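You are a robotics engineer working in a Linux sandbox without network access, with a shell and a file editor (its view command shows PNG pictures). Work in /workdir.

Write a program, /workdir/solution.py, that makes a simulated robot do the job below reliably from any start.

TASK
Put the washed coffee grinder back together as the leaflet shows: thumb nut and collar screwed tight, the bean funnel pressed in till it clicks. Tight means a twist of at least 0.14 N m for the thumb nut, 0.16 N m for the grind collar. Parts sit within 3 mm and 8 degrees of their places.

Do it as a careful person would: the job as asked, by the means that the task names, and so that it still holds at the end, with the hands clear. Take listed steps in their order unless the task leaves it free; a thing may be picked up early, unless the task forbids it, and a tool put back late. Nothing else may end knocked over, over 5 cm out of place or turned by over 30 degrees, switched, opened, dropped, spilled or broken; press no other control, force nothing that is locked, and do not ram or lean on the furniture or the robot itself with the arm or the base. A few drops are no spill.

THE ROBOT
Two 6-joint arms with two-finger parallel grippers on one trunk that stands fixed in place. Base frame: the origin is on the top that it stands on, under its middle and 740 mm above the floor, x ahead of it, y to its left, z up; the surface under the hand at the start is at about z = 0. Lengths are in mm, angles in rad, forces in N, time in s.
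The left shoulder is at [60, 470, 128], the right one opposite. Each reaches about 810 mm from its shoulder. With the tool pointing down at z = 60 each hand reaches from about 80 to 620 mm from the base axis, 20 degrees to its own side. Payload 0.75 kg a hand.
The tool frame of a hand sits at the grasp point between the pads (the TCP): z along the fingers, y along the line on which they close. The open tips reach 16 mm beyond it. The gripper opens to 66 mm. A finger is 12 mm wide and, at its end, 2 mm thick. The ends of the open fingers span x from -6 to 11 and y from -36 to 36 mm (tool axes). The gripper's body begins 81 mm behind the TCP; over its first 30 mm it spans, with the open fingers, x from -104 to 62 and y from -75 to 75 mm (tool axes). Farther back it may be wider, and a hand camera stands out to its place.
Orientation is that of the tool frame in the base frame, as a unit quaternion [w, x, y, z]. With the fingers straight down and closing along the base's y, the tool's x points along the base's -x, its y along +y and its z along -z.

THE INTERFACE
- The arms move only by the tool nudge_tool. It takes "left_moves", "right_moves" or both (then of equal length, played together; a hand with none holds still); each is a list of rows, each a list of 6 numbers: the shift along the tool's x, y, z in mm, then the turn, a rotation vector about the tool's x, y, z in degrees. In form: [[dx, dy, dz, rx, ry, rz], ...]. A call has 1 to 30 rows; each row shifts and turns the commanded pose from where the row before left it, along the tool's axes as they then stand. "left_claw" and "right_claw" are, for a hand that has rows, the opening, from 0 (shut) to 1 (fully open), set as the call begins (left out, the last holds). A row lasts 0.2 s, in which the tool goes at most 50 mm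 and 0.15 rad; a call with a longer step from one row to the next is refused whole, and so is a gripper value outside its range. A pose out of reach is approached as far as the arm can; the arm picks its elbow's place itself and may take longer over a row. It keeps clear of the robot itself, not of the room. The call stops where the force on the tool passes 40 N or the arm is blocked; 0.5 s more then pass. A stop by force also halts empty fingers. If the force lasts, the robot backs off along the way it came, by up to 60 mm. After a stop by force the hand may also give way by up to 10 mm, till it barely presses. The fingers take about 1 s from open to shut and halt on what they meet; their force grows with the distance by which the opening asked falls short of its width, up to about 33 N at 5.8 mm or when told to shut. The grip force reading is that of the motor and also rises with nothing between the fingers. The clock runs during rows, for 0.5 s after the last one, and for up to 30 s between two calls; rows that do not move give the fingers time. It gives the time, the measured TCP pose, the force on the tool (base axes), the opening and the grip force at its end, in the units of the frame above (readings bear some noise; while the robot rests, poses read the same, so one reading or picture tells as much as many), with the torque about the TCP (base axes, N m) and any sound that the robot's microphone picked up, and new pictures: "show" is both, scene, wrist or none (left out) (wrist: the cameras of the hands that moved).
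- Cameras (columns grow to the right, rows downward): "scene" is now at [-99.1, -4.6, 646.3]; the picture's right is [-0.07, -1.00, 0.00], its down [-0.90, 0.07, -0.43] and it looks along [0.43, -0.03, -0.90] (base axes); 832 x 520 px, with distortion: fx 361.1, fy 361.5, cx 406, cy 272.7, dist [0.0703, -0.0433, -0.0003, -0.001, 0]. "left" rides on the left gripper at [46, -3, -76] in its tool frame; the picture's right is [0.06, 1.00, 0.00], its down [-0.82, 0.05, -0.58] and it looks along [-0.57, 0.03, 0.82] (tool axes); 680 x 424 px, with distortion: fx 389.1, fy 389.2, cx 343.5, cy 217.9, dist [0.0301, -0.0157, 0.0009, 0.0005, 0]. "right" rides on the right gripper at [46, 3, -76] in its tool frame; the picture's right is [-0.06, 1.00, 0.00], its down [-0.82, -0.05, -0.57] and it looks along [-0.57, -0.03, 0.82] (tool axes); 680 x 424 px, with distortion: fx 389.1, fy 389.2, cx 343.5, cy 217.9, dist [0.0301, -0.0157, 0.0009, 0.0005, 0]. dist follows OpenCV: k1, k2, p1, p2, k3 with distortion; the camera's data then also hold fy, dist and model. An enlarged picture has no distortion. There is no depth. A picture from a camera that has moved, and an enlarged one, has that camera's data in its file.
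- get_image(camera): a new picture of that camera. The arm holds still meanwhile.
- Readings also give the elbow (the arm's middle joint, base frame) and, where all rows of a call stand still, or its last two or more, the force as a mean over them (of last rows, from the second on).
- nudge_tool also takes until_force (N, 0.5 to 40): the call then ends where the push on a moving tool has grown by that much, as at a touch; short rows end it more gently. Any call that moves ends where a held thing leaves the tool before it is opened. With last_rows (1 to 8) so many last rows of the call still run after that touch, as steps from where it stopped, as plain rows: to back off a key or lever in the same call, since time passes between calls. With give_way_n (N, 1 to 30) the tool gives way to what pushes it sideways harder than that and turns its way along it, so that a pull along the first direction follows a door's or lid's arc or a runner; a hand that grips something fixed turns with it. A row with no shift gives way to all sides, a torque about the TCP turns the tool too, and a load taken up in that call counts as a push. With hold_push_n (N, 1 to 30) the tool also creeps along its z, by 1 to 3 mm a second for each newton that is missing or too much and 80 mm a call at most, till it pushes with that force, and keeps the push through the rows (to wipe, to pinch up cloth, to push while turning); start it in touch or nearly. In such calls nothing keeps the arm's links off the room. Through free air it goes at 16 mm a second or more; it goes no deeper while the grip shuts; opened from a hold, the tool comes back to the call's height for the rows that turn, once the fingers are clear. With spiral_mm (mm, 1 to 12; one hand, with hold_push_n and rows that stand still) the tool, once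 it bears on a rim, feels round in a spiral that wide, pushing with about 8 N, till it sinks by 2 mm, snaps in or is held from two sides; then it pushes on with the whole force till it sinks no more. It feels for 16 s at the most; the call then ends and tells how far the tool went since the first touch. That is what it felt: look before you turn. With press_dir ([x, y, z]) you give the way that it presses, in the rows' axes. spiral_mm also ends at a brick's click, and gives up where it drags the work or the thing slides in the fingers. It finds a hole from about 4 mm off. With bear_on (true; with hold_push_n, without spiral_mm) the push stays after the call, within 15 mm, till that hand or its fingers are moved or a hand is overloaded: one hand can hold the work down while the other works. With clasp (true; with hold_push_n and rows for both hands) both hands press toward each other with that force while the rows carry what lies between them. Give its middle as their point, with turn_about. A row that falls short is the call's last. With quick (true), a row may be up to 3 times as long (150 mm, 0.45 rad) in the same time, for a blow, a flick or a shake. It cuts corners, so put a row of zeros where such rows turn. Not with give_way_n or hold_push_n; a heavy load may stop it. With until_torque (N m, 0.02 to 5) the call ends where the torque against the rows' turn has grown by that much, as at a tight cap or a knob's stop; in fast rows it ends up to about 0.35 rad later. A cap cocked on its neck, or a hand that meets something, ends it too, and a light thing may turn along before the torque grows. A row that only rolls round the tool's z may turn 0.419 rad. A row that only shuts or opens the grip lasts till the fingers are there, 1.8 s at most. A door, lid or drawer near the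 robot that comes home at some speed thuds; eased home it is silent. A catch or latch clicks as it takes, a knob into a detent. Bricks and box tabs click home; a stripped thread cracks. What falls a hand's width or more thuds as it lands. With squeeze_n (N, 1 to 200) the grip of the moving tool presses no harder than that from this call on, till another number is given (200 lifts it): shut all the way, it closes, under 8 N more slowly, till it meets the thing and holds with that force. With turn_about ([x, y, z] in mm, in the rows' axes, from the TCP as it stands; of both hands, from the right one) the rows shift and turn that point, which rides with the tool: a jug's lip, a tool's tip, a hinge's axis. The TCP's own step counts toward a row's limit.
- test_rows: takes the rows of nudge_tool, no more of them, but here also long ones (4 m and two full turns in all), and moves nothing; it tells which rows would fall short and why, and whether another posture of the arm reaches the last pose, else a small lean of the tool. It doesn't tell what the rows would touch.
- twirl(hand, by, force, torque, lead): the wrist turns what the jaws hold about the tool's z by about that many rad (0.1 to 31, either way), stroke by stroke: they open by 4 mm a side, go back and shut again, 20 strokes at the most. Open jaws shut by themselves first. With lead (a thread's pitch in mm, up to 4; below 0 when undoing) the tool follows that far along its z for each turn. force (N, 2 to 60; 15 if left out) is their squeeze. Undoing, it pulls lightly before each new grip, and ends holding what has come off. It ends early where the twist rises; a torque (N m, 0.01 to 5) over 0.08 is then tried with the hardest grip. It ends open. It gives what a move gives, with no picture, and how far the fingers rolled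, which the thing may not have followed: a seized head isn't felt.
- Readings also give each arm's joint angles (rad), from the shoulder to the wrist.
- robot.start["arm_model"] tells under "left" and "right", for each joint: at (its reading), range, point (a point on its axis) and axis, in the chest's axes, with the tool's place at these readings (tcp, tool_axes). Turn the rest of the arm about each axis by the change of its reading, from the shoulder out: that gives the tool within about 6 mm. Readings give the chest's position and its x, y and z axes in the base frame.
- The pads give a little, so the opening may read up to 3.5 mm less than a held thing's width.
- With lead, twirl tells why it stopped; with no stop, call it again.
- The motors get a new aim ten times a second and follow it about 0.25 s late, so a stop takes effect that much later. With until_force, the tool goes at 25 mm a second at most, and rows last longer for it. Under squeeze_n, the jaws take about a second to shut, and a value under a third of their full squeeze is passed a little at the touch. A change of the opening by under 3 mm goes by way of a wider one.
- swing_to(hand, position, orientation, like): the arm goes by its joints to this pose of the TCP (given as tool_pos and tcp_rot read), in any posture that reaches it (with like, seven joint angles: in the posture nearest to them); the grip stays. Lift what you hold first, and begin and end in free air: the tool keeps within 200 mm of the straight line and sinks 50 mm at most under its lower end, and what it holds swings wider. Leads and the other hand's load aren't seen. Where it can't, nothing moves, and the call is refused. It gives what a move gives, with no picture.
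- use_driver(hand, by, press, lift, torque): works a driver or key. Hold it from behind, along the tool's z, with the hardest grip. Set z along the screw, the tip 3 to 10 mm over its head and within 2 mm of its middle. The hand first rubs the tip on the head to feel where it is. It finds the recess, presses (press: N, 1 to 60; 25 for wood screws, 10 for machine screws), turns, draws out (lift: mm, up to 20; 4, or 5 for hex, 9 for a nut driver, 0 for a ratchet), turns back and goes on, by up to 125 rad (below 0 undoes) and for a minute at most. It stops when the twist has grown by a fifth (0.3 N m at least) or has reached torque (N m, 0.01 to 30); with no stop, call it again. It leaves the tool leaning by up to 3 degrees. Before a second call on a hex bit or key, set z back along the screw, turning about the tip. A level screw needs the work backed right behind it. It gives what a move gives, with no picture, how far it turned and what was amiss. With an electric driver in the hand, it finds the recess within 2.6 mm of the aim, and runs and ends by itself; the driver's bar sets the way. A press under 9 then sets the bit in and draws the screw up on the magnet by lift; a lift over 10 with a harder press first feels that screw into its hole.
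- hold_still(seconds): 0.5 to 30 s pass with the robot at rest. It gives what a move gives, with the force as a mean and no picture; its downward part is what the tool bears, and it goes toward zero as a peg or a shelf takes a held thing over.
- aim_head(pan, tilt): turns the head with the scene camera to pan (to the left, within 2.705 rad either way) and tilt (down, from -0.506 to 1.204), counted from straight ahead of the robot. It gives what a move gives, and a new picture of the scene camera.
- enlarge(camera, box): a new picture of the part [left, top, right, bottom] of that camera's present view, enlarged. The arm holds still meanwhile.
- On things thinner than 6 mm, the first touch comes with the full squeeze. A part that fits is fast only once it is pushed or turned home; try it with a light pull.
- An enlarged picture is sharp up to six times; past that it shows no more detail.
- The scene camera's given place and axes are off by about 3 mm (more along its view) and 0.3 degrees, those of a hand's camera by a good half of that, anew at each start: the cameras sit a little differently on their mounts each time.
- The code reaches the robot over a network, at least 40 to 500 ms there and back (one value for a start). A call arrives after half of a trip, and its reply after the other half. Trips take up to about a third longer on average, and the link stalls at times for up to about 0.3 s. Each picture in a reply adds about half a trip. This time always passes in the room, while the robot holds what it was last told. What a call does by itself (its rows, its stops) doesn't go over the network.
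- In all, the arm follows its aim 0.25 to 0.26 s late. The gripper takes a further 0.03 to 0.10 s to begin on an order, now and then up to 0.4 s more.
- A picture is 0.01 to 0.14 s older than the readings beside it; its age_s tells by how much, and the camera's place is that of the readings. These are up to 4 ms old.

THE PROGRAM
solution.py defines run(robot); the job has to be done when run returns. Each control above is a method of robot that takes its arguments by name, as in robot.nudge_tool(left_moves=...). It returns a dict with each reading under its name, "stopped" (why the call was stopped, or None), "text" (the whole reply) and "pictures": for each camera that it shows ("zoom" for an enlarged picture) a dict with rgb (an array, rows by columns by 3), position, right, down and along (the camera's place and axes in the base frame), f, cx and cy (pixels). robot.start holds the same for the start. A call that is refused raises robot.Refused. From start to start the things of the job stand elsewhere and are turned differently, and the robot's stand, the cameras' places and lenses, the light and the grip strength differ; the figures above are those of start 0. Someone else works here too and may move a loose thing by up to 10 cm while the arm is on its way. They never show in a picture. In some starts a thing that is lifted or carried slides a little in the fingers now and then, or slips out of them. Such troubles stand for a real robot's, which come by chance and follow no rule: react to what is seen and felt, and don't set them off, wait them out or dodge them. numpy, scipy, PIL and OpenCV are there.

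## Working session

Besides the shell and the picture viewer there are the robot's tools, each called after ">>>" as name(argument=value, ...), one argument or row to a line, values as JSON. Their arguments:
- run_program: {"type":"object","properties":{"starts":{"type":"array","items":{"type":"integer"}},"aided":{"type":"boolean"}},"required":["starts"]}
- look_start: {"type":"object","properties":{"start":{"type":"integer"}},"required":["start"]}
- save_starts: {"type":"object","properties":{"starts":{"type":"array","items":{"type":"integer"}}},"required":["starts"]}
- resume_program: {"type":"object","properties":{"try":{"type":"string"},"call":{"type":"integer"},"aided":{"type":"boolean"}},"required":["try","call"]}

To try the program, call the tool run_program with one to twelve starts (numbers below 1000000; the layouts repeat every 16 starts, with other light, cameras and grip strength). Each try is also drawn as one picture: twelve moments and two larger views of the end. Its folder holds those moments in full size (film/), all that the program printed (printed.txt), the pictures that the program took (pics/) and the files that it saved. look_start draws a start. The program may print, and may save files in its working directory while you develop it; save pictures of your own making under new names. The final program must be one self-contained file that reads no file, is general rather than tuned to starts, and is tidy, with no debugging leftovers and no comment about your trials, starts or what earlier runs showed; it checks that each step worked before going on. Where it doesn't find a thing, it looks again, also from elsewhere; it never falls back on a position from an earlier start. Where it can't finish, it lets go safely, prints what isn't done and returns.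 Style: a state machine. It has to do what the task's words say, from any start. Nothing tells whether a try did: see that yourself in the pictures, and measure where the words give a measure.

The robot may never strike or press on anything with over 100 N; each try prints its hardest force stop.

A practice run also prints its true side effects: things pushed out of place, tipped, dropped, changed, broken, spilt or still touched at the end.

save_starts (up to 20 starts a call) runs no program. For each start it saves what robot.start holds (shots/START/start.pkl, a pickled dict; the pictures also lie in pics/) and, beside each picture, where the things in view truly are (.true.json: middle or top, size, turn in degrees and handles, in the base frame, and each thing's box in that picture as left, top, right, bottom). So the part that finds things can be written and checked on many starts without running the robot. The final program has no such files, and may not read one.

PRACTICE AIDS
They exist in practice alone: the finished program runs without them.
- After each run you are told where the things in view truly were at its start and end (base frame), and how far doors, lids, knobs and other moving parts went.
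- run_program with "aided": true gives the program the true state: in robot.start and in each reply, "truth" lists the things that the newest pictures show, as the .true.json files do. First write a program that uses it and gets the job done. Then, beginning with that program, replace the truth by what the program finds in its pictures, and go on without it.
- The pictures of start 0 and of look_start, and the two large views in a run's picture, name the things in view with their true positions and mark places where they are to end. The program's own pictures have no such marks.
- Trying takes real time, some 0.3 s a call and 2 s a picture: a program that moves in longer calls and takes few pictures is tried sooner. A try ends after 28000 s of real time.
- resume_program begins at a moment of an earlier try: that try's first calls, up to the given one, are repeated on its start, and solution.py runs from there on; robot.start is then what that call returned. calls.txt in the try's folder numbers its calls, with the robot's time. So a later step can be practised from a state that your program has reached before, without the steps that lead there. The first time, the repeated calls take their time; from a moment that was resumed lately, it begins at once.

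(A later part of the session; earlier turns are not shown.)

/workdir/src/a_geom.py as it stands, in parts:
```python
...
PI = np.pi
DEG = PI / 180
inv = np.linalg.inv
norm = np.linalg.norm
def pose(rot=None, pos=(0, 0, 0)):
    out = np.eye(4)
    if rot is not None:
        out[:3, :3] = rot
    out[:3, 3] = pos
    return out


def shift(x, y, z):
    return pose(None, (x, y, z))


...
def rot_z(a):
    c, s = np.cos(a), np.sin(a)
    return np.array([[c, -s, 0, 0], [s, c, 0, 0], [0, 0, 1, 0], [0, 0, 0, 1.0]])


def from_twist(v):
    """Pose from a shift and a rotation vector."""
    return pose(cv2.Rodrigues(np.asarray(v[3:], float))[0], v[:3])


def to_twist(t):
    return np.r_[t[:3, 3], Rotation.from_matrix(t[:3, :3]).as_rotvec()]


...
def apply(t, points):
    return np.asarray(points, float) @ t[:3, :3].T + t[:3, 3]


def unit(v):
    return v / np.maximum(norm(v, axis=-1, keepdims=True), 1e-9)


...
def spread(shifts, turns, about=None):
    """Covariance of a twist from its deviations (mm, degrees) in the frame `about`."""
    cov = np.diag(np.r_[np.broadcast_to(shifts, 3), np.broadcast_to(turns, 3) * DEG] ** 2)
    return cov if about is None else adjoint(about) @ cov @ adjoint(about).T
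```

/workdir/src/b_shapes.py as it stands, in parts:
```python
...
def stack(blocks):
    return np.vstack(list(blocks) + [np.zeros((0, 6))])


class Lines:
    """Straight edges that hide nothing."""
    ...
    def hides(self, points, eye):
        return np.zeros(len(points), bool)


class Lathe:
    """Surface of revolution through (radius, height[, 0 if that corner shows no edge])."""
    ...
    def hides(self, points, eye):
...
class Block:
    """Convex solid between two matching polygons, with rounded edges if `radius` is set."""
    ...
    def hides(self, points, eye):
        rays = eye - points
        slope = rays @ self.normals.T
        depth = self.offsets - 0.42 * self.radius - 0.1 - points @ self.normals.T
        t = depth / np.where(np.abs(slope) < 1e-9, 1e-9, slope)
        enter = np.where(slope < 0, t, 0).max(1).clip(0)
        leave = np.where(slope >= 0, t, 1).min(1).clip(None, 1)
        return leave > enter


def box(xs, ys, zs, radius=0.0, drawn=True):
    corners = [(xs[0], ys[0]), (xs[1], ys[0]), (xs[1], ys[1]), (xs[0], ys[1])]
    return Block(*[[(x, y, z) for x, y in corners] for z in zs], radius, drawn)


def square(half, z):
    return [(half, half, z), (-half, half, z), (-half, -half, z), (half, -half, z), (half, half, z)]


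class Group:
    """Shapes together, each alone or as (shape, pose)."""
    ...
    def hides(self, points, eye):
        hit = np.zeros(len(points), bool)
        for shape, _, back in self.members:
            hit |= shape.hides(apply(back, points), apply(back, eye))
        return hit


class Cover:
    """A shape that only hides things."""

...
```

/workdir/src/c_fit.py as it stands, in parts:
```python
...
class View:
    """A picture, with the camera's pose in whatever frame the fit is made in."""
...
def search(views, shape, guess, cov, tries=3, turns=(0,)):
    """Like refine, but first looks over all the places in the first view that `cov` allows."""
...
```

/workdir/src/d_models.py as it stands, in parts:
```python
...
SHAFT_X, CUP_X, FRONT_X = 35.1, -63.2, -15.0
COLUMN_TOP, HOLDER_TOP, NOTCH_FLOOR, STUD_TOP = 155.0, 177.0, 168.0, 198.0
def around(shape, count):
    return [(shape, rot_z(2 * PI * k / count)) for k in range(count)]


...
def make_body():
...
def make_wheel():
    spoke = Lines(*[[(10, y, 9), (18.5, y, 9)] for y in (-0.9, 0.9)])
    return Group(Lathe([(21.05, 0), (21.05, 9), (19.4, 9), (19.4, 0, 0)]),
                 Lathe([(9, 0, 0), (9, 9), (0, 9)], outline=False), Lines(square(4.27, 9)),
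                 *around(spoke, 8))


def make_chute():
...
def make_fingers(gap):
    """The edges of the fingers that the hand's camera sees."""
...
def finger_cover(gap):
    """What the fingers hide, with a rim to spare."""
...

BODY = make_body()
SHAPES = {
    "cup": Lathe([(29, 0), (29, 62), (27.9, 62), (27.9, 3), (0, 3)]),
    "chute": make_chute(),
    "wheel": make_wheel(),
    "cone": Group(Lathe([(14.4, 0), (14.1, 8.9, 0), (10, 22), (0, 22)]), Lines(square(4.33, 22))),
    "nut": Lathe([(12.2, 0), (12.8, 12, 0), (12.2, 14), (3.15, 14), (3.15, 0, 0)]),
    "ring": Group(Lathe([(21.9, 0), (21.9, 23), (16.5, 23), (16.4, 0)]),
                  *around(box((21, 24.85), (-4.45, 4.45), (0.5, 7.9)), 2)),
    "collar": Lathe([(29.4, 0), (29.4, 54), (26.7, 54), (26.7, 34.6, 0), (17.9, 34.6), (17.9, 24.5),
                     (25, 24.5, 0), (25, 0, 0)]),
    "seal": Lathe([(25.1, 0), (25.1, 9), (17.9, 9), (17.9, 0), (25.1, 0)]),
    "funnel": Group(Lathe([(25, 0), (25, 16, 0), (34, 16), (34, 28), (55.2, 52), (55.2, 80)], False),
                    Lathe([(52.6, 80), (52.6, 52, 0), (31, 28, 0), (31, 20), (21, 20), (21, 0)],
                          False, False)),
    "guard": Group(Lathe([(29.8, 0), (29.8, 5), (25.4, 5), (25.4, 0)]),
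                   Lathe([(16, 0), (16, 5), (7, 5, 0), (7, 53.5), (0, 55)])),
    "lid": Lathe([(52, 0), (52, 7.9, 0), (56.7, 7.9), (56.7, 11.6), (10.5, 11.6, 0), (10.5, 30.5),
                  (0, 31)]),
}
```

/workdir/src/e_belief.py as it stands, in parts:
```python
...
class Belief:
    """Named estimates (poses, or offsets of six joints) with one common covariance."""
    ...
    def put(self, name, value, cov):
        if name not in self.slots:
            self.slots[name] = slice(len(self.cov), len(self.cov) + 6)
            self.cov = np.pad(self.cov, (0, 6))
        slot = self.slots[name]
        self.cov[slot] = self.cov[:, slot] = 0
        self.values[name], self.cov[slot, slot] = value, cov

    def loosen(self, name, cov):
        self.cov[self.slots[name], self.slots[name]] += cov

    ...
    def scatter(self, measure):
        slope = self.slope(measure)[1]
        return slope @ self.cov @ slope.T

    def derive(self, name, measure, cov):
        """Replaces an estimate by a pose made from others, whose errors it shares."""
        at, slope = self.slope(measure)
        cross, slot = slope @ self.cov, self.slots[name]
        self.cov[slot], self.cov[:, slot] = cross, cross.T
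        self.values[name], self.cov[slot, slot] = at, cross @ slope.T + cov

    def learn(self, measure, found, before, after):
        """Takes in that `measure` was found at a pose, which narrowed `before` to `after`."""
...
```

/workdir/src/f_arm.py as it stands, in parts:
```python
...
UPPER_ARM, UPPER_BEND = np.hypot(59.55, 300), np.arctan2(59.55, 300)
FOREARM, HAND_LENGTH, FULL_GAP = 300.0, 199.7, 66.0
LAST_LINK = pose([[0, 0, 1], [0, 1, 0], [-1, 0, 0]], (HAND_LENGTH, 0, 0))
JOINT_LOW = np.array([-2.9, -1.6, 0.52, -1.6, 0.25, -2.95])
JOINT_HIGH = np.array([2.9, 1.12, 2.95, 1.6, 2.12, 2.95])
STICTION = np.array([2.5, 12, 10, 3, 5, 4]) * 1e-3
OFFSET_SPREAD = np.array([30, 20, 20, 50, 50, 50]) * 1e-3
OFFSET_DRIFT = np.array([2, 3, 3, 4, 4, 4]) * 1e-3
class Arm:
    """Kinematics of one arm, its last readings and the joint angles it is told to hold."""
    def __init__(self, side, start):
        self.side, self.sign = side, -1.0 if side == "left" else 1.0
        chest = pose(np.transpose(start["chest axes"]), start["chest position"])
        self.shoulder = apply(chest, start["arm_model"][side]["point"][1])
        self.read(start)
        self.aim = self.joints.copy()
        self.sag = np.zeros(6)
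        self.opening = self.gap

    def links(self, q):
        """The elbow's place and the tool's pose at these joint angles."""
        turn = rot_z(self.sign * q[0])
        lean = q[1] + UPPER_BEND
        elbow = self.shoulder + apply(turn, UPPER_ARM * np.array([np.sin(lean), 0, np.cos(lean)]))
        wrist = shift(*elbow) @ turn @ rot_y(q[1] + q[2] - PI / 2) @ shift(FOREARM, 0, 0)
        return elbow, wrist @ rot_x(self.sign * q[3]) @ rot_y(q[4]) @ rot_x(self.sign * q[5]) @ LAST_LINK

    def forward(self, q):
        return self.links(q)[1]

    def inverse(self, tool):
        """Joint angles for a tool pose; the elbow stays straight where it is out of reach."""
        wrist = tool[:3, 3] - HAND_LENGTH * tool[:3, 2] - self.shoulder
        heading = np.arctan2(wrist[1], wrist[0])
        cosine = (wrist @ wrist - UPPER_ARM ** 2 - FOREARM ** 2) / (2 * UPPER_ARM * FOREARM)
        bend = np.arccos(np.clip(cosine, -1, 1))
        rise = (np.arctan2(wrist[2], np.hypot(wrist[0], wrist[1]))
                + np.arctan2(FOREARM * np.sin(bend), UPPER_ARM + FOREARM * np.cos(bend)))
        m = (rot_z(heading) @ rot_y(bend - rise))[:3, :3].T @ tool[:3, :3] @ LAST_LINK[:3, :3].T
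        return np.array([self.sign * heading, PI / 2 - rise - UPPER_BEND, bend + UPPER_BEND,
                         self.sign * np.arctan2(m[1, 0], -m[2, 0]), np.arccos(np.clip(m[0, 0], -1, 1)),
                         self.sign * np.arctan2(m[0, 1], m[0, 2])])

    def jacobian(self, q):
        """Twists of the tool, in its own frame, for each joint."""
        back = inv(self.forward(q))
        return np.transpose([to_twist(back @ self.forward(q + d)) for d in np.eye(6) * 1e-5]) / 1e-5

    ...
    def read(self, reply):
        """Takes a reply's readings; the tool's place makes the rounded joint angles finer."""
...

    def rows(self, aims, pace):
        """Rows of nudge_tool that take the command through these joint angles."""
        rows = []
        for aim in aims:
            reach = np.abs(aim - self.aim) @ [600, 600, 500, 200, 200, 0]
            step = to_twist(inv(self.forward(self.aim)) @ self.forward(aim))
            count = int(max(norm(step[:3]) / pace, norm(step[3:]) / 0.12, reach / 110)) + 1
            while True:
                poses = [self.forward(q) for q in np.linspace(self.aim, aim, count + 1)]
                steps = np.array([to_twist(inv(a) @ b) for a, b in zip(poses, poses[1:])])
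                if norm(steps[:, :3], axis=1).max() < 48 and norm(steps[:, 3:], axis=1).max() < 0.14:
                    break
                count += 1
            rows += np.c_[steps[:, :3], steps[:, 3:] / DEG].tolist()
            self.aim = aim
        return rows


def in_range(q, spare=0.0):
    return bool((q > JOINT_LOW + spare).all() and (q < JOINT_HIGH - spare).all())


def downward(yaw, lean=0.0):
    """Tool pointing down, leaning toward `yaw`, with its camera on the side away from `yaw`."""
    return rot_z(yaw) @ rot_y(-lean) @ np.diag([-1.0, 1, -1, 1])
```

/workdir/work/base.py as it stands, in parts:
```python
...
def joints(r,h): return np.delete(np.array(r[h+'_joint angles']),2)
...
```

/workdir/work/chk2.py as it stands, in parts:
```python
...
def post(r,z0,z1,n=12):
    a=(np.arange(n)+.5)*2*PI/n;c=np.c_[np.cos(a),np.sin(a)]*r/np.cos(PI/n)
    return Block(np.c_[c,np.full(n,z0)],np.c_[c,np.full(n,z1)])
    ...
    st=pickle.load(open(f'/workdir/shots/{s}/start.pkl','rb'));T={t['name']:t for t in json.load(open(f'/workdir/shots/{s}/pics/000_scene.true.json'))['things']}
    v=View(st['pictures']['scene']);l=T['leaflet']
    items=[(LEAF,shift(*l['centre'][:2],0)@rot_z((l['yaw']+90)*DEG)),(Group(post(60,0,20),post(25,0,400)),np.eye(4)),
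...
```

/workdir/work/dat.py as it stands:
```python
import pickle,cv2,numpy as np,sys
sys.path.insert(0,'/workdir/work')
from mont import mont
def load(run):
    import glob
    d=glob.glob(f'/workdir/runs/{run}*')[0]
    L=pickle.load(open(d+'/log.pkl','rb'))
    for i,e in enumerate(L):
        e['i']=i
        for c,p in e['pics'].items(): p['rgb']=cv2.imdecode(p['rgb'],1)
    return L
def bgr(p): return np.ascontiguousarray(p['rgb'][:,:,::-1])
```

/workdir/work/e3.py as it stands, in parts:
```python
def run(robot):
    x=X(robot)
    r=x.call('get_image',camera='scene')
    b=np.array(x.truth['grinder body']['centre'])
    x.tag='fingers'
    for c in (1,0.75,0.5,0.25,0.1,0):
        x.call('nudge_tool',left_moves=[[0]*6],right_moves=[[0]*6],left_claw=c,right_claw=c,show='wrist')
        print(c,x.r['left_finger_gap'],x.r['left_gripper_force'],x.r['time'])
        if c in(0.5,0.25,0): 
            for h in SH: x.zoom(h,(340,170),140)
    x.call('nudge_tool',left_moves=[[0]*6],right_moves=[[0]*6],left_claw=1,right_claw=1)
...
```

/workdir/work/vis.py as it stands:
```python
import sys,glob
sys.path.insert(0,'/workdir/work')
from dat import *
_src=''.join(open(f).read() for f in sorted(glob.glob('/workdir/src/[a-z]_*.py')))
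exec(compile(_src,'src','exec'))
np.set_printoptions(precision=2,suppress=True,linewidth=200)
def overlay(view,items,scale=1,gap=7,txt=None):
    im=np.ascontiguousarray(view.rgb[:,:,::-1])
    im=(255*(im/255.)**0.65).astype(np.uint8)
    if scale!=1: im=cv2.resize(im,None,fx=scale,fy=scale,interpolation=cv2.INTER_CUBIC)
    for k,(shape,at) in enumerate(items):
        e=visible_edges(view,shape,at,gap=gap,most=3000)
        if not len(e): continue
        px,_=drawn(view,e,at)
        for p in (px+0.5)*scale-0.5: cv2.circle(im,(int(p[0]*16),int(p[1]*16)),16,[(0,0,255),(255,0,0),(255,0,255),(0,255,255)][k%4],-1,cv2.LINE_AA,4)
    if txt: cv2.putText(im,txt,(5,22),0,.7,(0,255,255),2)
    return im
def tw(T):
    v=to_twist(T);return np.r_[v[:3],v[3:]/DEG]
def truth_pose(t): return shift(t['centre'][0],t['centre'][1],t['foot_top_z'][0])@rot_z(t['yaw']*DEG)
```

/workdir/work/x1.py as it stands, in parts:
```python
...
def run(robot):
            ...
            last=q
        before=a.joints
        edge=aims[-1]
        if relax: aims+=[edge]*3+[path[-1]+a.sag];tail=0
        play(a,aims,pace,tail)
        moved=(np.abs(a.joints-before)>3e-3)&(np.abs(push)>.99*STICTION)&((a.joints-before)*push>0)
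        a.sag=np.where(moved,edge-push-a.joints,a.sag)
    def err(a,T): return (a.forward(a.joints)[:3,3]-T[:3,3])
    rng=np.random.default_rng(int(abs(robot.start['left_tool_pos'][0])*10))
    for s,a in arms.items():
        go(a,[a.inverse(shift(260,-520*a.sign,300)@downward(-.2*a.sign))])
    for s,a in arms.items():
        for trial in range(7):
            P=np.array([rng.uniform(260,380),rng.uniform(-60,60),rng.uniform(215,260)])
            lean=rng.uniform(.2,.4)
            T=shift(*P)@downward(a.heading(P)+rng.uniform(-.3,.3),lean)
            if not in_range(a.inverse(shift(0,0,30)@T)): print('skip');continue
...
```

View /workdir/work/m1.png

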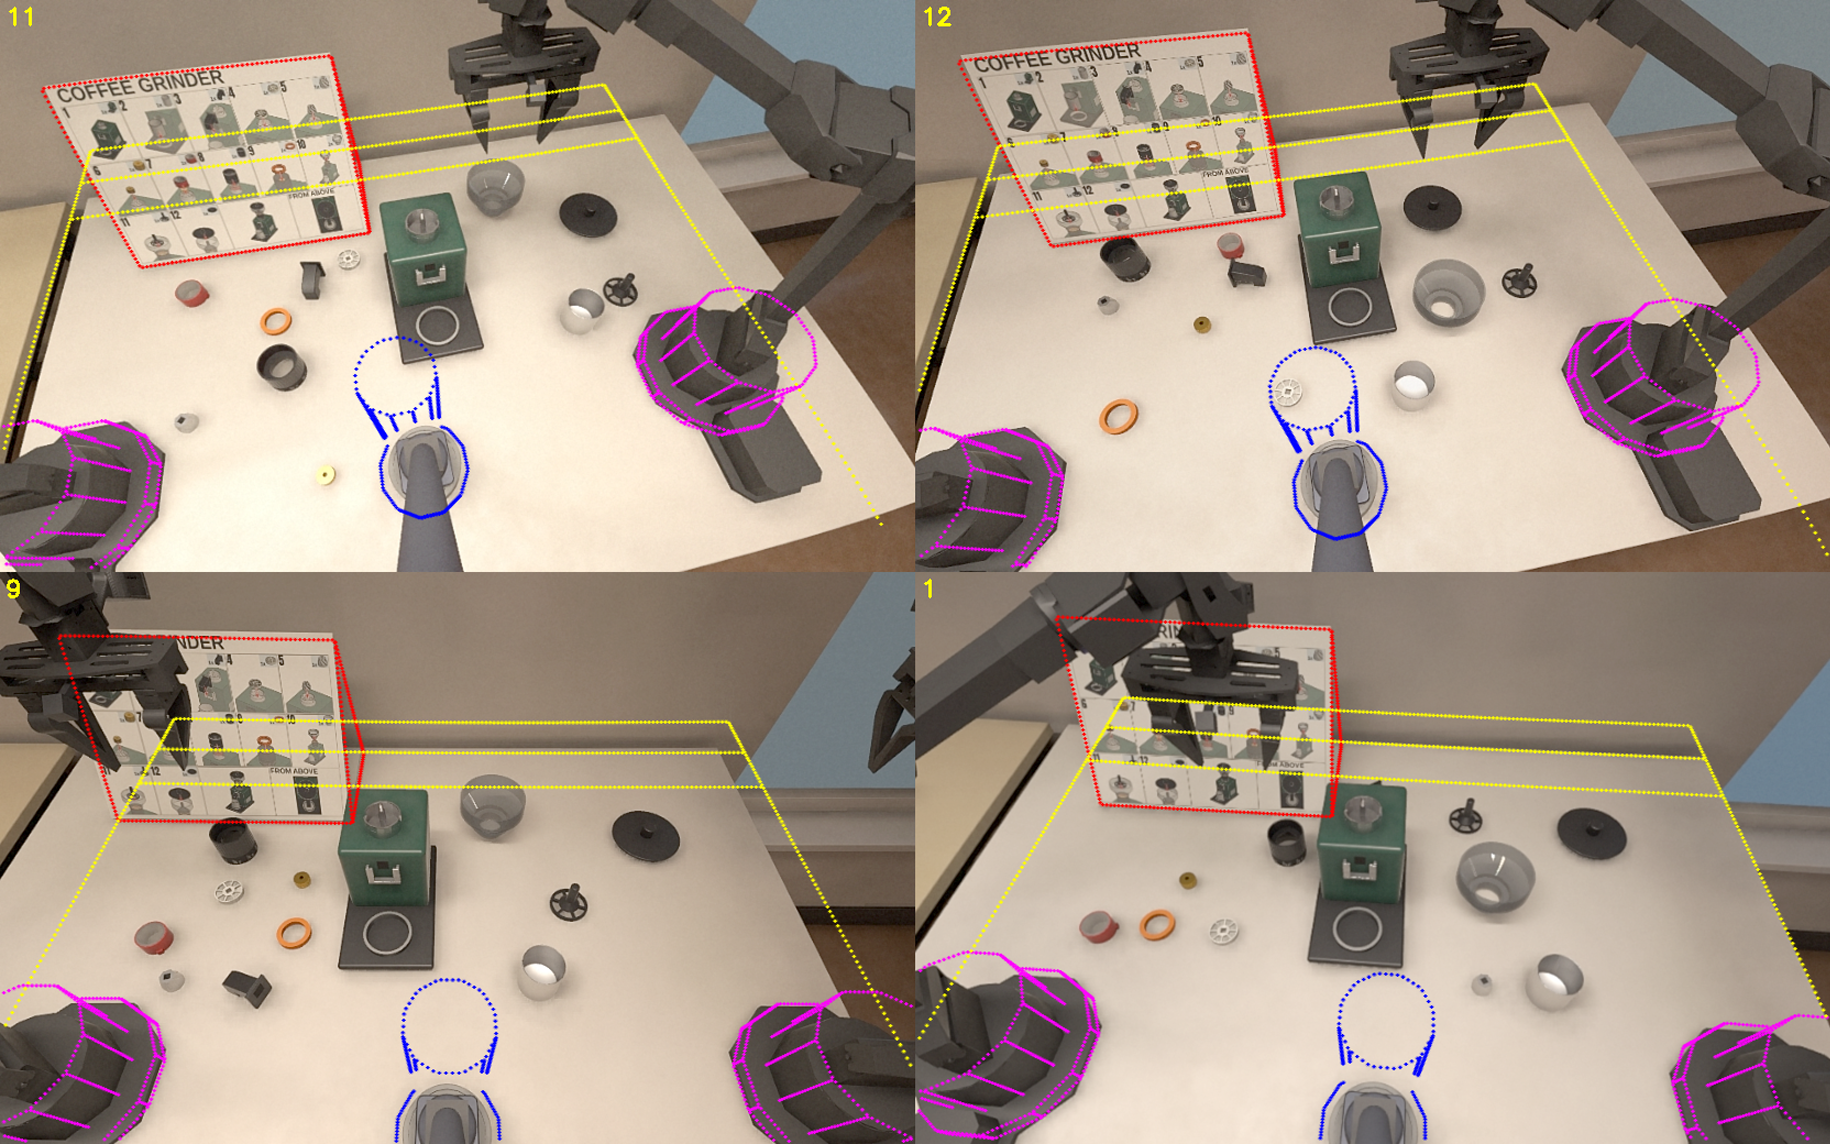

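```bash
cd /workdir; df -h . | tail -1; python - <<'E'
import re
s=open('src/b_shapes.py').read()
s=s.replace('''        return leave > enter

''','''        return leave > enter

    def distance(self, points):
        return (points @ self.normals.T - self.offsets).max(-1)

''')
s=s.replace('''def square(half, z):''','''def post(radius, low, high, top_radius=None):
    """A twelve-sided stand-in for a cylinder or cone."""
    a = np.arange(12) * PI / 6
    return Block(*[np.c_[1.02 * r * np.cos(a), 1.02 * r * np.sin(a), 0 * a + z]
                   for r, z in ((radius, low), (top_radius or radius, high))], drawn=False)


def square(half, z):''')
s=s.replace('''            hit |= shape.hides(apply(back, points), apply(back, eye))
        return hit
''','''            hit |= shape.hides(apply(back, points), apply(back, eye))
        return hit

    def distance(self, points):
        return np.min([shape.distance(apply(back, points)) for shape, _, back in self.members], 0)
''')
open('src/b_shapes.py','w').write(s)
s=open('src/f_arm.py').read()
s=s.replace("STICTION = np.array([2.5, 12, 10, 3, 5, 4]) * 1e-3","STICTION = np.array([1.7, 10, 4, 1.4, 1.6, 1.5]) * 1e-3")
s=s.replace('''        self.aim = self.joints.copy()
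        self.sag = np.zeros(6)
        self.opening = self.gap
''','''        self.aim, self.slid, self.sag = self.joints, self.joints, np.zeros(6)
''')
s=s.replace('''    def rows(self, aims, pace):
''','''    def lead(self, path):
        """Commands that bring the joints along a path in spite of their sag and friction."""
        aims, aim = [], self.aim
        for q in path:
            step = q + self.sag - self.slid
            push = np.where(np.abs(step) > 7e-4, np.sign(step) * STICTION, aim - self.slid)
            self.slid = q + self.sag
            aim = self.slid + push
            aims.append(aim)
        return aims

    def rows(self, aims, pace):
''')
open('src/f_arm.py','w').write(s)

s=open('src/d_models.py').read()
i=s.index('BODY = make_body()')
s=s[:i]+'''BODY = make_body()
BODY_HULL = Group(box((-115, 115), (-70, 70), (0, 14)), box((FRONT_X, 110), (-60, 60), (0, COLUMN_TOP)),
                  box((-23.4, FRONT_X), (-22.5, 22.5), (95, 130)),
                  (post(36.2, 0, 25.3), shift(CUP_X, 0, 0)),
                  (Group(post(24.6, 0, HOLDER_TOP), post(4, 0, STUD_TOP)), shift(SHAFT_X, 0, 0)))
LEAFLET_SIDE = [(-96, 0), (43, 266), (96, 0)]
LEAFLET_HULL = Block(*[[(x, y, z) for x, z in LEAFLET_SIDE] for y in (-210, 210)])


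class Part:
    """A part's looks and place, and how it is held and put there.

    entry, release: heights of its underside where it meets its guide and where it is let go.
    width, tips, spot: its width between the fingers, the fingertips' height on it, and where
    they take it (a radius, for a part taken by its wall).  period: the turn after which a
    keyed part fits again.  torque: the twist that makes a screwed part tight.
    """

    def __init__(self, name, shape, radius, height, seat, entry, release, width, tips,
                 spot=0.0, period=None, torque=None, spare=9.0, squeeze=200, hull=None):
        self.name, self.shape, self.radius, self.height = name, shape, radius, height
        self.seat = shift(SHAFT_X, 0, seat) if np.isscalar(seat) else seat
        self.entry, self.release = entry, release
        self.width, self.tips, self.spot, self.period = width, tips, spot, period
        self.torque, self.squeeze = torque, squeeze
        self.opening = min(FULL_GAP, width + 2 * spare)
        self.hull = hull or post(radius, 0, height)

    def seat_at(self, height, turn=0.0):
        return shift(0, 0, height - self.seat[2, 3]) @ self.seat @ rot_z(turn)


FULL_GAP = 66.0
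CUP = Part("dosing cup", Lathe([(29, 0), (29, 62), (27.9, 62), (27.9, 3), (0, 3)]), 29, 62,
           shift(CUP_X, 0, 14), entry=25.3, release=14, width=58, tips=40)
CHUTE = Part("grounds chute", make_chute(), 32, 44, shift(-43, 0, 99.3) @ rot_z(-PI / 2),
             entry=129.6, release=99.3, width=23.8, tips=18, period=2 * PI,
             hull=Group(box((-18, 18), (23.5, 27), (0, 44)), box((-12, 12), (-27, 24), (0, 40))))
WHEEL = Part("sweeper wheel", make_wheel(), 21, 9, 155, entry=STUD_TOP, release=177, width=42.1,
             tips=2, period=PI / 2)
CONE = Part("cone burr", Group(Lathe([(14.4, 0), (14.1, 8.9, 0), (10, 22), (0, 22)]),
                               Lines(square(4.33, 22))),
            14.4, 22, 164, entry=STUD_TOP, release=173, width=28.6, tips=3.5, period=PI / 2)
NUT = Part("thumb nut", Lathe([(12.2, 0), (12.8, 12, 0), (12.2, 14), (3.15, 14), (3.15, 0, 0)]),
           12.8, 14, 186, entry=STUD_TOP, release=192, width=25, tips=2.5, torque=0.14)
RING = Part("ring burr", Group(Lathe([(21.9, 0), (21.9, 23), (16.5, 23), (16.4, 0)]),
                               *around(box((21, 24.85), (-4.45, 4.45), (0.5, 7.9)), 2)),
            24.9, 23, shift(SHAFT_X, 0, NOTCH_FLOOR) @ rot_z(PI / 2), entry=HOLDER_TOP, release=169,
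            width=43.8, tips=11, period=PI)
COLLAR = Part("grind collar", Lathe([(29.4, 0), (29.4, 54), (26.7, 54), (26.7, 34.6, 0), (17.9, 34.6),
                                     (17.9, 24.5), (25, 24.5, 0), (25, 0, 0)]),
              29.4, 54, 167, entry=HOLDER_TOP, release=172, width=58.8, tips=24, torque=0.16)
SEAL = Part("silicone seal", Lathe([(25.1, 0), (25.1, 9), (17.9, 9), (17.9, 0), (25.1, 0)]), 25.1, 9,
            201.6, entry=221, release=219, width=7.2, tips=3.5, spot=21.5, squeeze=8, spare=7)
FUNNEL = Part("bean funnel",
              Group(Lathe([(25, 0), (25, 16, 0), (34, 16), (34, 28), (55.2, 52), (55.2, 80)], False),
                    Lathe([(52.6, 80), (52.6, 52, 0), (31, 28, 0), (31, 20), (21, 20), (21, 0)],
                          False, False)),
              55.2, 80, 205, entry=221, release=208, width=2.6, tips=60, spot=53.9,
              hull=Group(post(25, 0, 16), post(34, 16, 28), post(34, 28, 52, 55.2), post(55.2, 52, 80)))
GUARD = Part("finger guard", Group(Lathe([(29.8, 0), (29.8, 5), (25.4, 5), (25.4, 0)]),
                                   Lathe([(16, 0), (16, 5), (7, 5, 0), (7, 53.5), (0, 55)])),
             29.8, 55, 225, entry=236, release=225, width=14, tips=36,
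             hull=Group(post(29.8, 0, 5), post(7, 0, 55)))
LID = Part("funnel lid", Lathe([(52, 0), (52, 7.9, 0), (56.7, 7.9), (56.7, 11.6), (10.5, 11.6, 0),
                                (10.5, 30.5), (0, 31)]),
           56.7, 31, 277, entry=285, release=277, width=21, tips=15,
           hull=Group(post(56.7, 0, 11.6), post(10.5, 0, 31)))
PARTS = [CUP, CHUTE, WHEEL, CONE, NUT, RING, COLLAR, SEAL, FUNNEL, GUARD, LID]


'''
open('src/d_models.py','w').write(s)
s=open('src/f_arm.py').read()
s=s.replace("FOREARM, HAND_LENGTH, FULL_GAP = 300.0, 199.7, 66.0","FOREARM, HAND_LENGTH = 300.0, 199.7")
open('src/f_arm.py','w').write(s)
E
cat > src/g_rig.py <<'E'
# ---------------------------------------------------------------- moving and looking

STILL = [0.0] * 6
HAND_BOXES = [((-32, 32), (-75, 75), (-104, -80)), ((-106, -58), (-23, 23), (-140, -90)),
              ((-62, 25), (-28, 28), (-215, -100)), ((34, 62), (-12, 12), (-102, -72))]
LEVEL = np.array([1, 1, 0.0]), np.array([0, 0, 1.0])


class Trouble(Exception):
    """A step did not go as planned."""


def rod(a, b, radius):
    """A square bar from a to b."""
    side = unit(np.cross(b - a, (0.01, 0.02, 1)))
    up = unit(np.cross(side, b - a))
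    corners = np.array([side + up, side - up, -side - up, up - side]) * radius
    return Block(a + corners, b + corners, drawn=False)


class Rig:
    """The robot, and the belief about where its hands and the things truly are."""

    def __init__(self, robot):
        self.robot, self.reply = robot, robot.start
        self.arms = [Arm(side, robot.start) for side in ("left", "right")]
        self.belief = Belief()
        self.carrier = {}
        self.heard = ""
        self.head = View(robot.start["pictures"]["scene"]).pose
        self.belief.put("scene", np.eye(4), spread([2.5, 2.5, 4], 0.35))
        for arm in self.arms:
            place = arm.jacobian(np.array([1, 0.2, 1.2, 0, 1.6, 0]))[:3] / 7
            self.belief.put(arm.side, np.zeros(6), inv(np.diag(OFFSET_SPREAD ** -2) + place.T @ place))
            self.belief.put((arm.side, "camera"), np.eye(4), spread(1.7, 0.2, shift(46, 0, -76)))

    def call(self, control, **arguments):
        reply = getattr(self.robot, control)(**arguments)
        if "left_tool_pos" in reply:
            self.reply = reply
            self.heard += "".join(str(v) + ";" for k, v in reply.items() if "sound" in k)
            for arm in self.arms:
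                before = arm.joints
                arm.read(reply)
                self.belief.loosen(arm.side, np.diag(OFFSET_DRIFT ** 2) * norm(arm.joints - before))
        return reply

    # Poses in the room, as believed.

    def tool(self, arm, q=None):
        return arm.forward((arm.joints if q is None else q) + self.belief[arm.side])

    def joints_for(self, arm, tool):
        return arm.inverse(tool) - self.belief[arm.side]

    def where(self, thing):
        carrier = self.carrier[thing]
        if carrier is None:
            return self.belief[thing]
        return (self.tool(carrier) if isinstance(carrier, Arm) else self.where(carrier)) @ self.belief[thing]

    def note(self, thing, at, cov, carrier=None):
        self.carrier[thing] = carrier
        self.belief.put(thing, at, cov)

    def hand_over(self, thing, carrier, cov):
        """From now on a thing moves with an arm, with another thing, or (None) not at all."""
        def measure():
            if carrier is None:
                return self.where(thing)
            return inv(self.tool(carrier) if isinstance(carrier, Arm) else self.where(carrier)) @ self.where(thing)

        self.belief.derive(thing, measure, cov)
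        self.carrier[thing] = carrier

    def held(self, arm):
        return next((thing for thing, carrier in self.carrier.items() if carrier is arm), None)

    # Moving.

    def drive(self, arm, path, pace=45, free=True, **options):
        """Plays a path of joint angles; False if the robot stopped or fell short of it."""
        start = arm.joints
        rows = arm.rows(arm.lead(path), pace) + [STILL] * (2 if "show" in options else 1)
        while rows:
            now, rows = rows[:30], rows[30:]
            given = {k: v for k, v in options.items() if k != "show" or not rows}
            reply = self.call("nudge_tool", **{arm.side + "_moves": now}, **given)
            if reply["stopped"] or any("out of reach" in key for key in reply):
                arm.aim, arm.slid = arm.joints, arm.joints + arm.sag
                return False
        if free:
            trust = np.clip(0.35 + 2 * np.abs(arm.joints - start).max(), 0, 0.8)
            arm.sag = arm.sag + trust * (arm.slid - arm.joints - arm.sag)
        return True

    def straight(self, arm, goal, start=None):
        """Joint angles along the straight line of the tool to a pose."""
        start = self.tool(arm) if start is None else start
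        step = to_twist(inv(start) @ goal)
        count = int(max(norm(step[:3]) / 12, norm(step[3:]) / 0.1)) + 1
        shares = np.r_[min(0.5, 1.5 / (norm(step[:3]) + 1e-6)), np.arange(1, count + 1) / count]
        return [self.joints_for(arm, start @ from_twist(step * share)) for share in shares]

    def slide(self, arm, goal, pace=12, **options):
        return self.drive(arm, self.straight(arm, goal), pace, **options)

    def settle(self, arm, goal, point=(0, 0, 0), level=0.5, height=1.2, tries=5, pace=12):
        """Moves until a point of the tool is where the pose `goal` has it."""
        for attempt in range(tries + 1):
            miss = apply(self.tool(arm), point) - apply(goal, point)
            turn = norm(to_twist(inv(goal) @ self.tool(arm))[3:])
            if norm(miss[:2]) < level and abs(miss[2]) < height and turn < 0.8 * DEG:
                break
            if attempt < tries and not self.slide(arm, goal, pace):
                raise Trouble("the arm was stopped")
        return norm(miss[:2])

    def set_gap(self, arm, gap, squeeze=200):
        self.call("nudge_tool", squeeze_n=squeeze, **{
            arm.side + "_moves": [STILL], arm.side + "_claw": float(np.clip(gap / FULL_GAP, 0, 1))})

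    # Looking.

    def hand_view(self, arm):
        picture = self.call("nudge_tool", show="wrist", **{arm.side + "_moves": [STILL]})["pictures"][arm.side]
        view, q = View(picture), arm.joints
        local = inv(arm.forward(q)) @ view.pose
        view.camera = lambda: self.tool(arm, q) @ self.belief[arm.side, "camera"] @ local
        view.cover = lambda: Group((finger_cover(arm.gap), self.tool(arm, q)))
        self.belief.loosen(arm.side, np.eye(6) * 3e-4 ** 2)
        return view

    def scene_view(self, window=None):
        if window is None:
            picture = self.call("get_image", camera="scene")["pictures"]["scene"]
        else:
            picture = self.call("enlarge", camera="scene", box=window)["pictures"]["zoom"]
        view, head = View(picture), self.head
        local = inv(head) @ view.pose
        view.camera = lambda: head @ self.belief["scene"] @ local
        view.cover = lambda: Group(*[self.arm_cover(arm) for arm in self.arms])
        return view

    def arm_cover(self, arm):
        elbow, tool = arm.links(arm.joints + self.belief[arm.side])
        hand = Group(finger_cover(arm.gap), *[box(*b, drawn=False) for b in HAND_BOXES])
        return Group((hand, tool), rod(arm.shoulder, elbow, 45),
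                     rod(elbow, apply(tool, (0, 0, -HAND_LENGTH)), 40),
                     (Group(post(105, 0, 25), post(70, 0, 130)), shift(*arm.shoulder[:2], 0)))

    def prepare(self, view, without=()):
        """Puts a view where it is believed to be, with all that may hide things in it."""
        view.pose = view.camera()
        view.blockers = [view.cover()] + [Group((thing.shape, self.where(thing)))
                                          for thing in self.carrier if thing not in without]

    def match(self, view, shape, place, least, slack=0.0, turns=(0,)):
        """Fits a shape near the pose that `place` gives, and learns from it if it is there."""
        def measure():
            return inv(view.camera()) @ place()

        cov = self.belief.scatter(measure) + spread(0.15, 0.1) + slack
        fit = search([view], shape, place(), cov, turns=turns)
        fit.good = fit.support >= least and fit.count >= 25 and fit.surprise < 45
        if fit.good:
            self.belief.learn(measure, inv(view.pose) @ fit.pose, cov, fit.cov)
        return fit

    def locate(self, view, thing, least=0.4):
        self.prepare(view, [thing])
        return self.match(view, thing.shape, lambda: self.where(thing), least)

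    def check_camera(self, arm, view):
        """Learns from the empty fingers how the camera sits on the hand."""
        view.pose, view.blockers = view.camera(), []
        return self.match(view, make_fingers(arm.gap), lambda: self.tool(arm), 0.45)


E
python - <<'E'
s=open('/workdir/src/d_models.py').read()
s=s.replace('''BODY = make_body()
BODY_HULL = Group(box((-115, 115), (-70, 70), (0, 14)), box((FRONT_X, 110), (-60, 60), (0, COLUMN_TOP)),
                  box((-23.4, FRONT_X), (-22.5, 22.5), (95, 130)),
                  (post(36.2, 0, 25.3), shift(CUP_X, 0, 0)),
                  (Group(post(24.6, 0, HOLDER_TOP), post(4, 0, STUD_TOP)), shift(SHAFT_X, 0, 0)))
LEAFLET_SIDE = [(-96, 0), (43, 266), (96, 0)]
LEAFLET_HULL = Block(*[[(x, y, z) for x, z in LEAFLET_SIDE] for y in (-210, 210)])


class Part:
''','''class Thing:
    """Something on the table: the shape that cameras see, and a hull to keep clear of."""

    def __init__(self, name, shape, hull, radius, height):
        self.name, self.shape, self.hull = name, shape, hull
        self.radius, self.height = radius, height


BODY = Thing("grinder body", make_body(), Group(
    box((-115, 115), (-70, 70), (0, 14)), box((FRONT_X, 110), (-60, 60), (0, COLUMN_TOP)),
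    box((-23.4, FRONT_X), (-22.5, 22.5), (95, 130)), (post(36.2, 0, 25.3), shift(CUP_X, 0, 0)),
    (Group(post(24.6, 0, HOLDER_TOP), post(4, 0, STUD_TOP)), shift(SHAFT_X, 0, 0))), 135, STUD_TOP)
SHEET = [(-96, -210, 0), (-96, 210, 0), (43, 210, 266), (43, -210, 266)]
LEAFLET = Thing("leaflet", Block(SHEET, np.add(SHEET, (1, 0, -0.5))), Block(
    *[[(-96, y, 0), (43, y, 266), (96, y, 0)] for y in (-210, 210)]), 232, 266)


class Part(Thing):
''')
s=s.replace('''        self.name, self.shape, self.radius, self.height = name, shape, radius, height
        self.seat =''','''        super().__init__(name, shape, hull or post(radius, 0, height), radius, height)
        self.seat =''')
s=s.replace('''        self.hull = hull or post(radius, 0, height)
''','')
open('/workdir/src/d_models.py','w').write(s)
E
cat > src/h_plan.py <<'E'
# ---------------------------------------------------------------- choosing grips and ways

FINGERTIP = np.array([(-1.3, 0, 15.5), (8.6, 0, 15.5)])
FINGER = np.array([[(-1.3, 0, 15.5), (8.6, 0, 15.5), (8.6, 2, 15.5), (-1.3, 2, 15.5)],
                   [(-15.3, 3.6, -25), (16.5, 4.3, -25), (16.7, 19.2, -25), (-15.3, 19.2, -25)],
                   [(-30, 5, -62), (30, 5, -62), (30, 29, -62), (-30, 29, -62)]])
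PAD = (3.6, 0, 11)
LEANS = np.array([0, 8, 16, 24, 32, 40, -10, -20, -30]) * DEG
TURNS = np.arange(24) * PI / 12
POLE = Group(post(55, 0, 35), rod(np.zeros(3), np.array([-130.0, 0, 600]), 28))


def grid_points(xs, ys, zs, pitch=22):
    axes = [np.linspace(a, b, int((b - a) / pitch) + 2) for a, b in (xs, ys, zs)]
    return np.stack(np.meshgrid(*axes), -1).reshape(-1, 3)


HAND_POINTS = np.vstack([grid_points(*b, pitch) for b, pitch in zip(HAND_BOXES, (22, 26, 45, 30))])


def hand_points(gap, above=15.5):
    """Points all over a hand with its fingers `gap` apart, from `above` on its z upward."""
    finger = np.vstack([np.linspace(a, b, 5).reshape(-1, 3) for a, b in zip(FINGER, FINGER[1:])])
    finger = finger[finger[:, 2] <= above] + (0, gap / 2, 0)
    return np.vstack([HAND_POINTS, finger, finger * (1, -1, 1)])


def part_points(part):
    rim = part.radius * np.c_[np.cos(TURNS[::2]), np.sin(TURNS[::2]), np.zeros(12)]
    return np.vstack([rim, rim + (0, 0, part.height), rim / 2])


def grip_pose(part, turn, lean, side=1):
    """The tool's pose in a part's frame; it leans about the line on which the fingers close."""
    tool = downward(turn, lean)
    spot = apply(rot_z(turn), (0, side * part.spot, 0)) - apply(tool, PAD)
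    return shift(spot[0], spot[1], part.tips - apply(tool, FINGERTIP)[:, 2].min()) @ tool


def raised(at, by):
    return shift(0, 0, by) @ at


class Room:
    """What an arm has to keep clear of."""

    def __init__(self, rig, arm, without=()):
        self.rig, self.arm = rig, arm
        self.solids = [(thing.hull, inv(rig.where(thing)), thing.radius)
                       for thing, carrier in rig.carrier.items()
                       if thing not in without and not isinstance(carrier, Arm)]
        base = Group(post(105, 0, 25), post(75, 0, 150))
        self.solids += [(POLE, np.eye(4), 170), (base, shift(*-arm.shoulder[:2], 0), 110)]
        self.wall = max(620, *[rig.where(t)[0, 3] + min(t.radius, 100) + 20 for t in rig.carrier])

    def clearance(self, tools, points, floor=0.0):
        """The least distance of points that ride on the tool, over some of its poses."""
        points = np.vstack([apply(tool, points) for tool in tools])
        least = min(60.0, self.wall - points[:, 0].max(), points[:, 2].min() - floor)
        for hull, back, radius in self.solids:
            local = apply(back, points)
            local = local[np.hypot(local[:, 0], local[:, 1]) < radius + least]
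            if len(local):
                least = min(least, hull.distance(local).min())
        return least

    def strain(self, tools):
        """How awkward the worst of some tool poses is for the arm; infinite out of reach."""
        worst = 0.0
        for tool in tools:
            q = self.rig.joints_for(self.arm, tool)
            wrist = apply(tool, (0, 0, -HAND_LENGTH)) - self.arm.shoulder
            if not in_range(q) or norm(wrist[:2]) < 140:
                return np.inf
            edge = np.minimum(q - JOINT_LOW, JOINT_HIGH - q).clip(None, 0.3) / 0.3
            worst = max(worst, 0.5 * q[3] ** 2 + 0.04 * q[5] ** 2 + ((1 - edge) ** 2).sum())
        return worst

    def cost(self, tools, points, wanted=25):
        strain = self.strain(tools)
        if strain == np.inf:
            return strain
        room = self.clearance(tools, points, floor=-wanted)
        return strain + 3 * max(0, 1 - room / wanted) ** 2 if room > 3 else np.inf

    def way_to(self, goal, points):
        """Joint angles to pass on the way to `goal`, well clear of everything; None if none."""
        rig, arm, start = self.rig, self.arm, self.arm.joints

        def clear(a, b):
            count = int(np.abs(b - a) @ [500, 500, 400, 250, 250, 100] / 22) + 2
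            return self.clearance([rig.tool(arm, q) for q in np.linspace(a, b, count)], points)

        ends = [min(30, clear(q, q) - 2) for q in (start, goal)]
        if clear(start, goal) >= min(ends):
            return [goal]
        rng, best = np.random.default_rng(0), (-np.inf, None)
        for attempt in range(120):
            bold = 0.15 + attempt / 150
            vias = [start + share * (goal - start) + bold * rng.normal([0, -0.7, 0.1, 0, 0.2, 0],
                                                                       [0.3, 0.5, 0.7, 0, 0.5, 0])
                    for share in sorted(rng.uniform([0, 0.5], [0.5, 1]))]
            if not all(in_range(q) and self.strain([rig.tool(arm, q)]) < np.inf for q in vias):
                continue
            room = np.inf
            for a, b, need in zip([start, *vias], [*vias, goal], (ends[0], 30, ends[1])):
                room = min(room, clear(a, b) - need)
                if room < best[0]:
                    break
            if room > best[0]:
                best = room, [*vias, goal]
            if room >= 0:
                break
        return best[1] if best[0] > -min(12, min(ends) / 2) else None


def hover_rise(part):
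    """How far above its grip the fingertips are clear of a part's top."""
    return part.height - part.tips + 10


def take_cost(room, part, tool):
    return room.cost([tool, raised(tool, hover_rise(part))], hand_points(part.opening))


def place_turns(part):
    return TURNS if part.period is None else np.arange(round(2 * PI / part.period)) * part.period


def best_placing(room, part, grip):
    """Cost and turn of the best way to hold a part over its seat with a given grip."""
    body, options = room.rig.where(BODY), []
    points = hand_points(min(FULL_GAP, part.width + 8), above=-20)
    for turn in place_turns(part):
        tools = [body @ part.seat_at(z, turn) @ grip for z in (part.release, part.approach)]
        if part.torque:
            tools += [body @ part.seat_at(part.entry, turn - back) @ grip for back in (0.8, 1.6)]
        options.append((room.cost(tools, points, wanted=15), turn))
    return min(options)


def grip_options(rig, part, at, arms, placing):
    """Ways to take a part that stands at a pose, cheapest first: (cost, arm, grip)."""
    options = []
    turns = (PI / 2, -PI / 2) if part is CHUTE else TURNS
    for arm in arms:
        room = Room(rig, arm, [part])
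        for lean in LEANS:
            for side in (1, -1) if part.spot else (1,):
                shared = None if part.period else placing(room, grip_pose(part, 0, lean, side))
                for turn in turns if shared != np.inf else ():
                    grip = grip_pose(part, turn, lean, side)
                    cost = take_cost(room, part, at @ grip) + 2.5 * lean ** 2 + 0.5 * (lean < 0)
                    if cost < np.inf:
                        options.append((cost + (placing(room, grip) if shared is None else shared),
                                        arm, grip))
    return sorted((o for o in options if o[0] < np.inf), key=lambda o: o[0])


E
python - <<'E'
s=open('/workdir/src/d_models.py').read()
s=s.replace("spot=0.0, period=None, torque=None, spare=9.0, squeeze=200, hull=None):","approach=None, spot=0.0, period=None, torque=None, spare=9.0, squeeze=200, hull=None):")
s=s.replace("        self.entry, self.release = entry, release\n","        self.entry, self.release, self.approach = entry, release, approach or entry + 20\n")
s=s.replace("entry=25.3, release=14, width=58, tips=40)","entry=25.3, release=14, approach=40, width=58, tips=40)")
s=s.replace("entry=129.6, release=99.3,","entry=129.6, release=99.3, approach=165,")
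s=s.replace("entry=HOLDER_TOP, release=169,","entry=HOLDER_TOP, release=169, approach=215,")
s=s.replace("entry=HOLDER_TOP, release=172,","entry=HOLDER_TOP, release=172, approach=215,")
s=s.replace("entry=236, release=225,","entry=236, release=225, approach=298,")
open('/workdir/src/d_models.py','w').write(s)
E
cat > work/plan1.py <<'E'
from vis import *
import json,time
class Fake:
    def __init__(s,n): s.start=pickle.load(open(f'/workdir/shots/{n}/start.pkl','rb'))
def rig_for(n):
    rig=Rig(Fake(n));T={t['name']:t for t in json.load(open(f'/workdir/shots/{n}/pics/000_scene.true.json'))['things']}
    for th in [BODY,LEAFLET]+PARTS:
        if th.name not in T: print('missing',n,th.name);continue
        P=truth_pose(T[th.name])
        rig.note(th,P@rot_z(PI/2) if th in(BODY,LEAFLET) else P,spread(1,1))
    return rig
if __name__=='__main__':
  for n in range(16):
    rig=rig_for(n);out=[];t=time.time()
    for p in PARTS:
        if p in rig.carrier:
            o=grip_options(rig,p,rig.where(p),rig.arms,lambda room,g:best_placing(room,p,g)[0])
            out.append('%s:%s'%(p.name.split()[-1][:3],'NONE    ' if not o else '%s%3d %3.1f'%(o[0][1].side[0],round(np.degrees(np.arcsin(o[0][2][2,0]))*-1),o[0][0])))
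        rig.note(p,p.seat,spread(1,1),BODY)
    print(n,' '.join(out),'%.0fs'%(time.time()-t))
E
cd work; python plan1.py
```

```text
/dev/vda        252G  1.6G   80G   2% /
0 cup:l 16 0.6 chu:l  0 0.7 whe:r 16 0.2 bur:l 24 0.5 nut:l 24 1.2 bur:r 32 2.1 col:l 32 1.3 sea:l 24 0.7 fun:r 24 0.6 gua:r 32 2.5 lid:r 32 1.1 2s
1 cup:r 16 0.6 chu:NONE     whe:l  8 0.2 bur:l 16 0.4 nut:l 16 0.3 bur:l  8 0.3 col:l 24 1.1 sea:l 16 0.3 fun:l 32 1.0 gua:NONE     lid:r 40 1.7 2s
2 cup:r 24 0.6 chu:l  0 1.4 whe:l  0 0.0 bur:l  0 0.0 nut:l  0 0.0 bur:l  0 0.1 col:l  8 0.1 sea:l  8 0.0 fun:l 24 0.4 gua:NONE     lid:NONE     2s
3 cup:r 16 0.6 chu:l  0 0.5 whe:l  0 0.0 bur:l  0 0.0 nut:l  0 0.0 bur:r 40 3.9 col:l  0 0.0 sea:l  0 0.0 fun:r 24 0.6 gua:r 32 2.5 lid:l 24 0.4 3s
missing 4 leaflet
4 cup:r 16 0.6 chu:l  0 0.7 whe:l 16 0.3 bur:l 16 0.6 nut:l 24 0.9 bur:l 24 0.8 col:l 24 0.8 sea:l 24 0.8 fun:l 32 0.8 gua:NONE     lid:NONE     1s
5 cup:r 16 0.6 chu:l  8 1.3 whe:l  8 0.1 bur:l  8 0.5 nut:l-20 1.3 bur:l  8 0.1 col:l  8 0.1 sea:l  8 0.1 fun:r 32 0.9 gua:NONE     lid:r 40 1.6 2s
missing 6 leaflet
6 cup:r 16 0.6 chu:r 24 1.0 whe:r 16 0.3 bur:l 40 1.6 nut:NONE     bur:l 40 1.6 col:NONE     sea:l 40 1.6 fun:r 24 0.5 gua:r 32 3.4 lid:r 32 1.1 2s
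missing 7 leaflet
7 cup:r 24 0.6 chu:NONE     whe:l 40 1.6 bur:l 40 1.8 nut:NONE     bur:r 32 1.4 col:r 24 0.5 sea:l 40 1.6 fun:r 24 0.5 gua:r 32 2.3 lid:r 32 1.1 1s
8 cup:r 24 1.0 chu:l 40 2.4 whe:l 40 1.6 bur:r 16 0.2 nut:r 16 0.3 bur:l 40 1.7 col:r 24 0.6 sea:l 40 1.6 fun:r 24 0.5 gua:r 32 2.2 lid:r 32 1.1 2s
9 cup:l 24 0.6 chu:l  8 0.2 whe:l  0 0.0 bur:l  0 0.2 nut:l  0 0.2 bur:l  0 0.1 col:l  8 0.1 sea:l  0 0.1 fun:l 40 1.5 gua:NONE     lid:NONE     2s
10 cup:r 24 0.6 chu:l  8 0.3 whe:l  8 0.2 bur:l  8 0.2 nut:l 16 0.3 bur:l 16 0.2 col:l 16 0.3 sea:l 16 0.2 fun:r 32 1.3 gua:l 32 2.1 lid:r 40 1.7 2s
11 cup:r 16 0.6 chu:l 24 1.4 whe:l 24 0.5 bur:l 24 1.1 nut:r 16 0.3 bur:l 24 0.9 col:r 32 1.0 sea:l 32 1.1 fun:r  8 0.1 gua:r 24 1.1 lid:r 16 0.3 2s
12 cup:l 24 0.5 chu:NONE     whe:r  8 0.1 bur:l 32 1.4 nut:r 32 1.5 bur:l 32 1.2 col:l 40 2.5 sea:l 32 1.2 fun:r 16 0.2 gua:r 24 1.1 lid:r 24 0.5 2s
13 cup:r 24 0.6 chu:NONE     whe:r 16 0.2 bur:l 40 1.7 nut:NONE     bur:l 40 2.1 col:NONE     sea:r 32 1.0 fun:r 24 0.5 gua:r 32 2.2 lid:r 32 1.1 2s
missing 14 leaflet
14 cup:l 24 0.5 chu:l  0 0.3 whe:l-20 2.0 bur:l 16 0.4 nut:l 24 0.9 bur:l 16 0.5 col:l 24 0.6 sea:l 24 0.8 fun:r 40 1.7 gua:NONE     lid:NONE     1s
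15 cup:l 24 0.6 chu:l  8 0.2 whe:l 16 0.3 bur:l 16 0.3 nut:r 16 0.3 bur:l 32 1.2 col:r 24 1.0 sea:l 16 0.3 fun:r 16 0.4 gua:r 32 2.2 lid:r 24 0.9 2s
```

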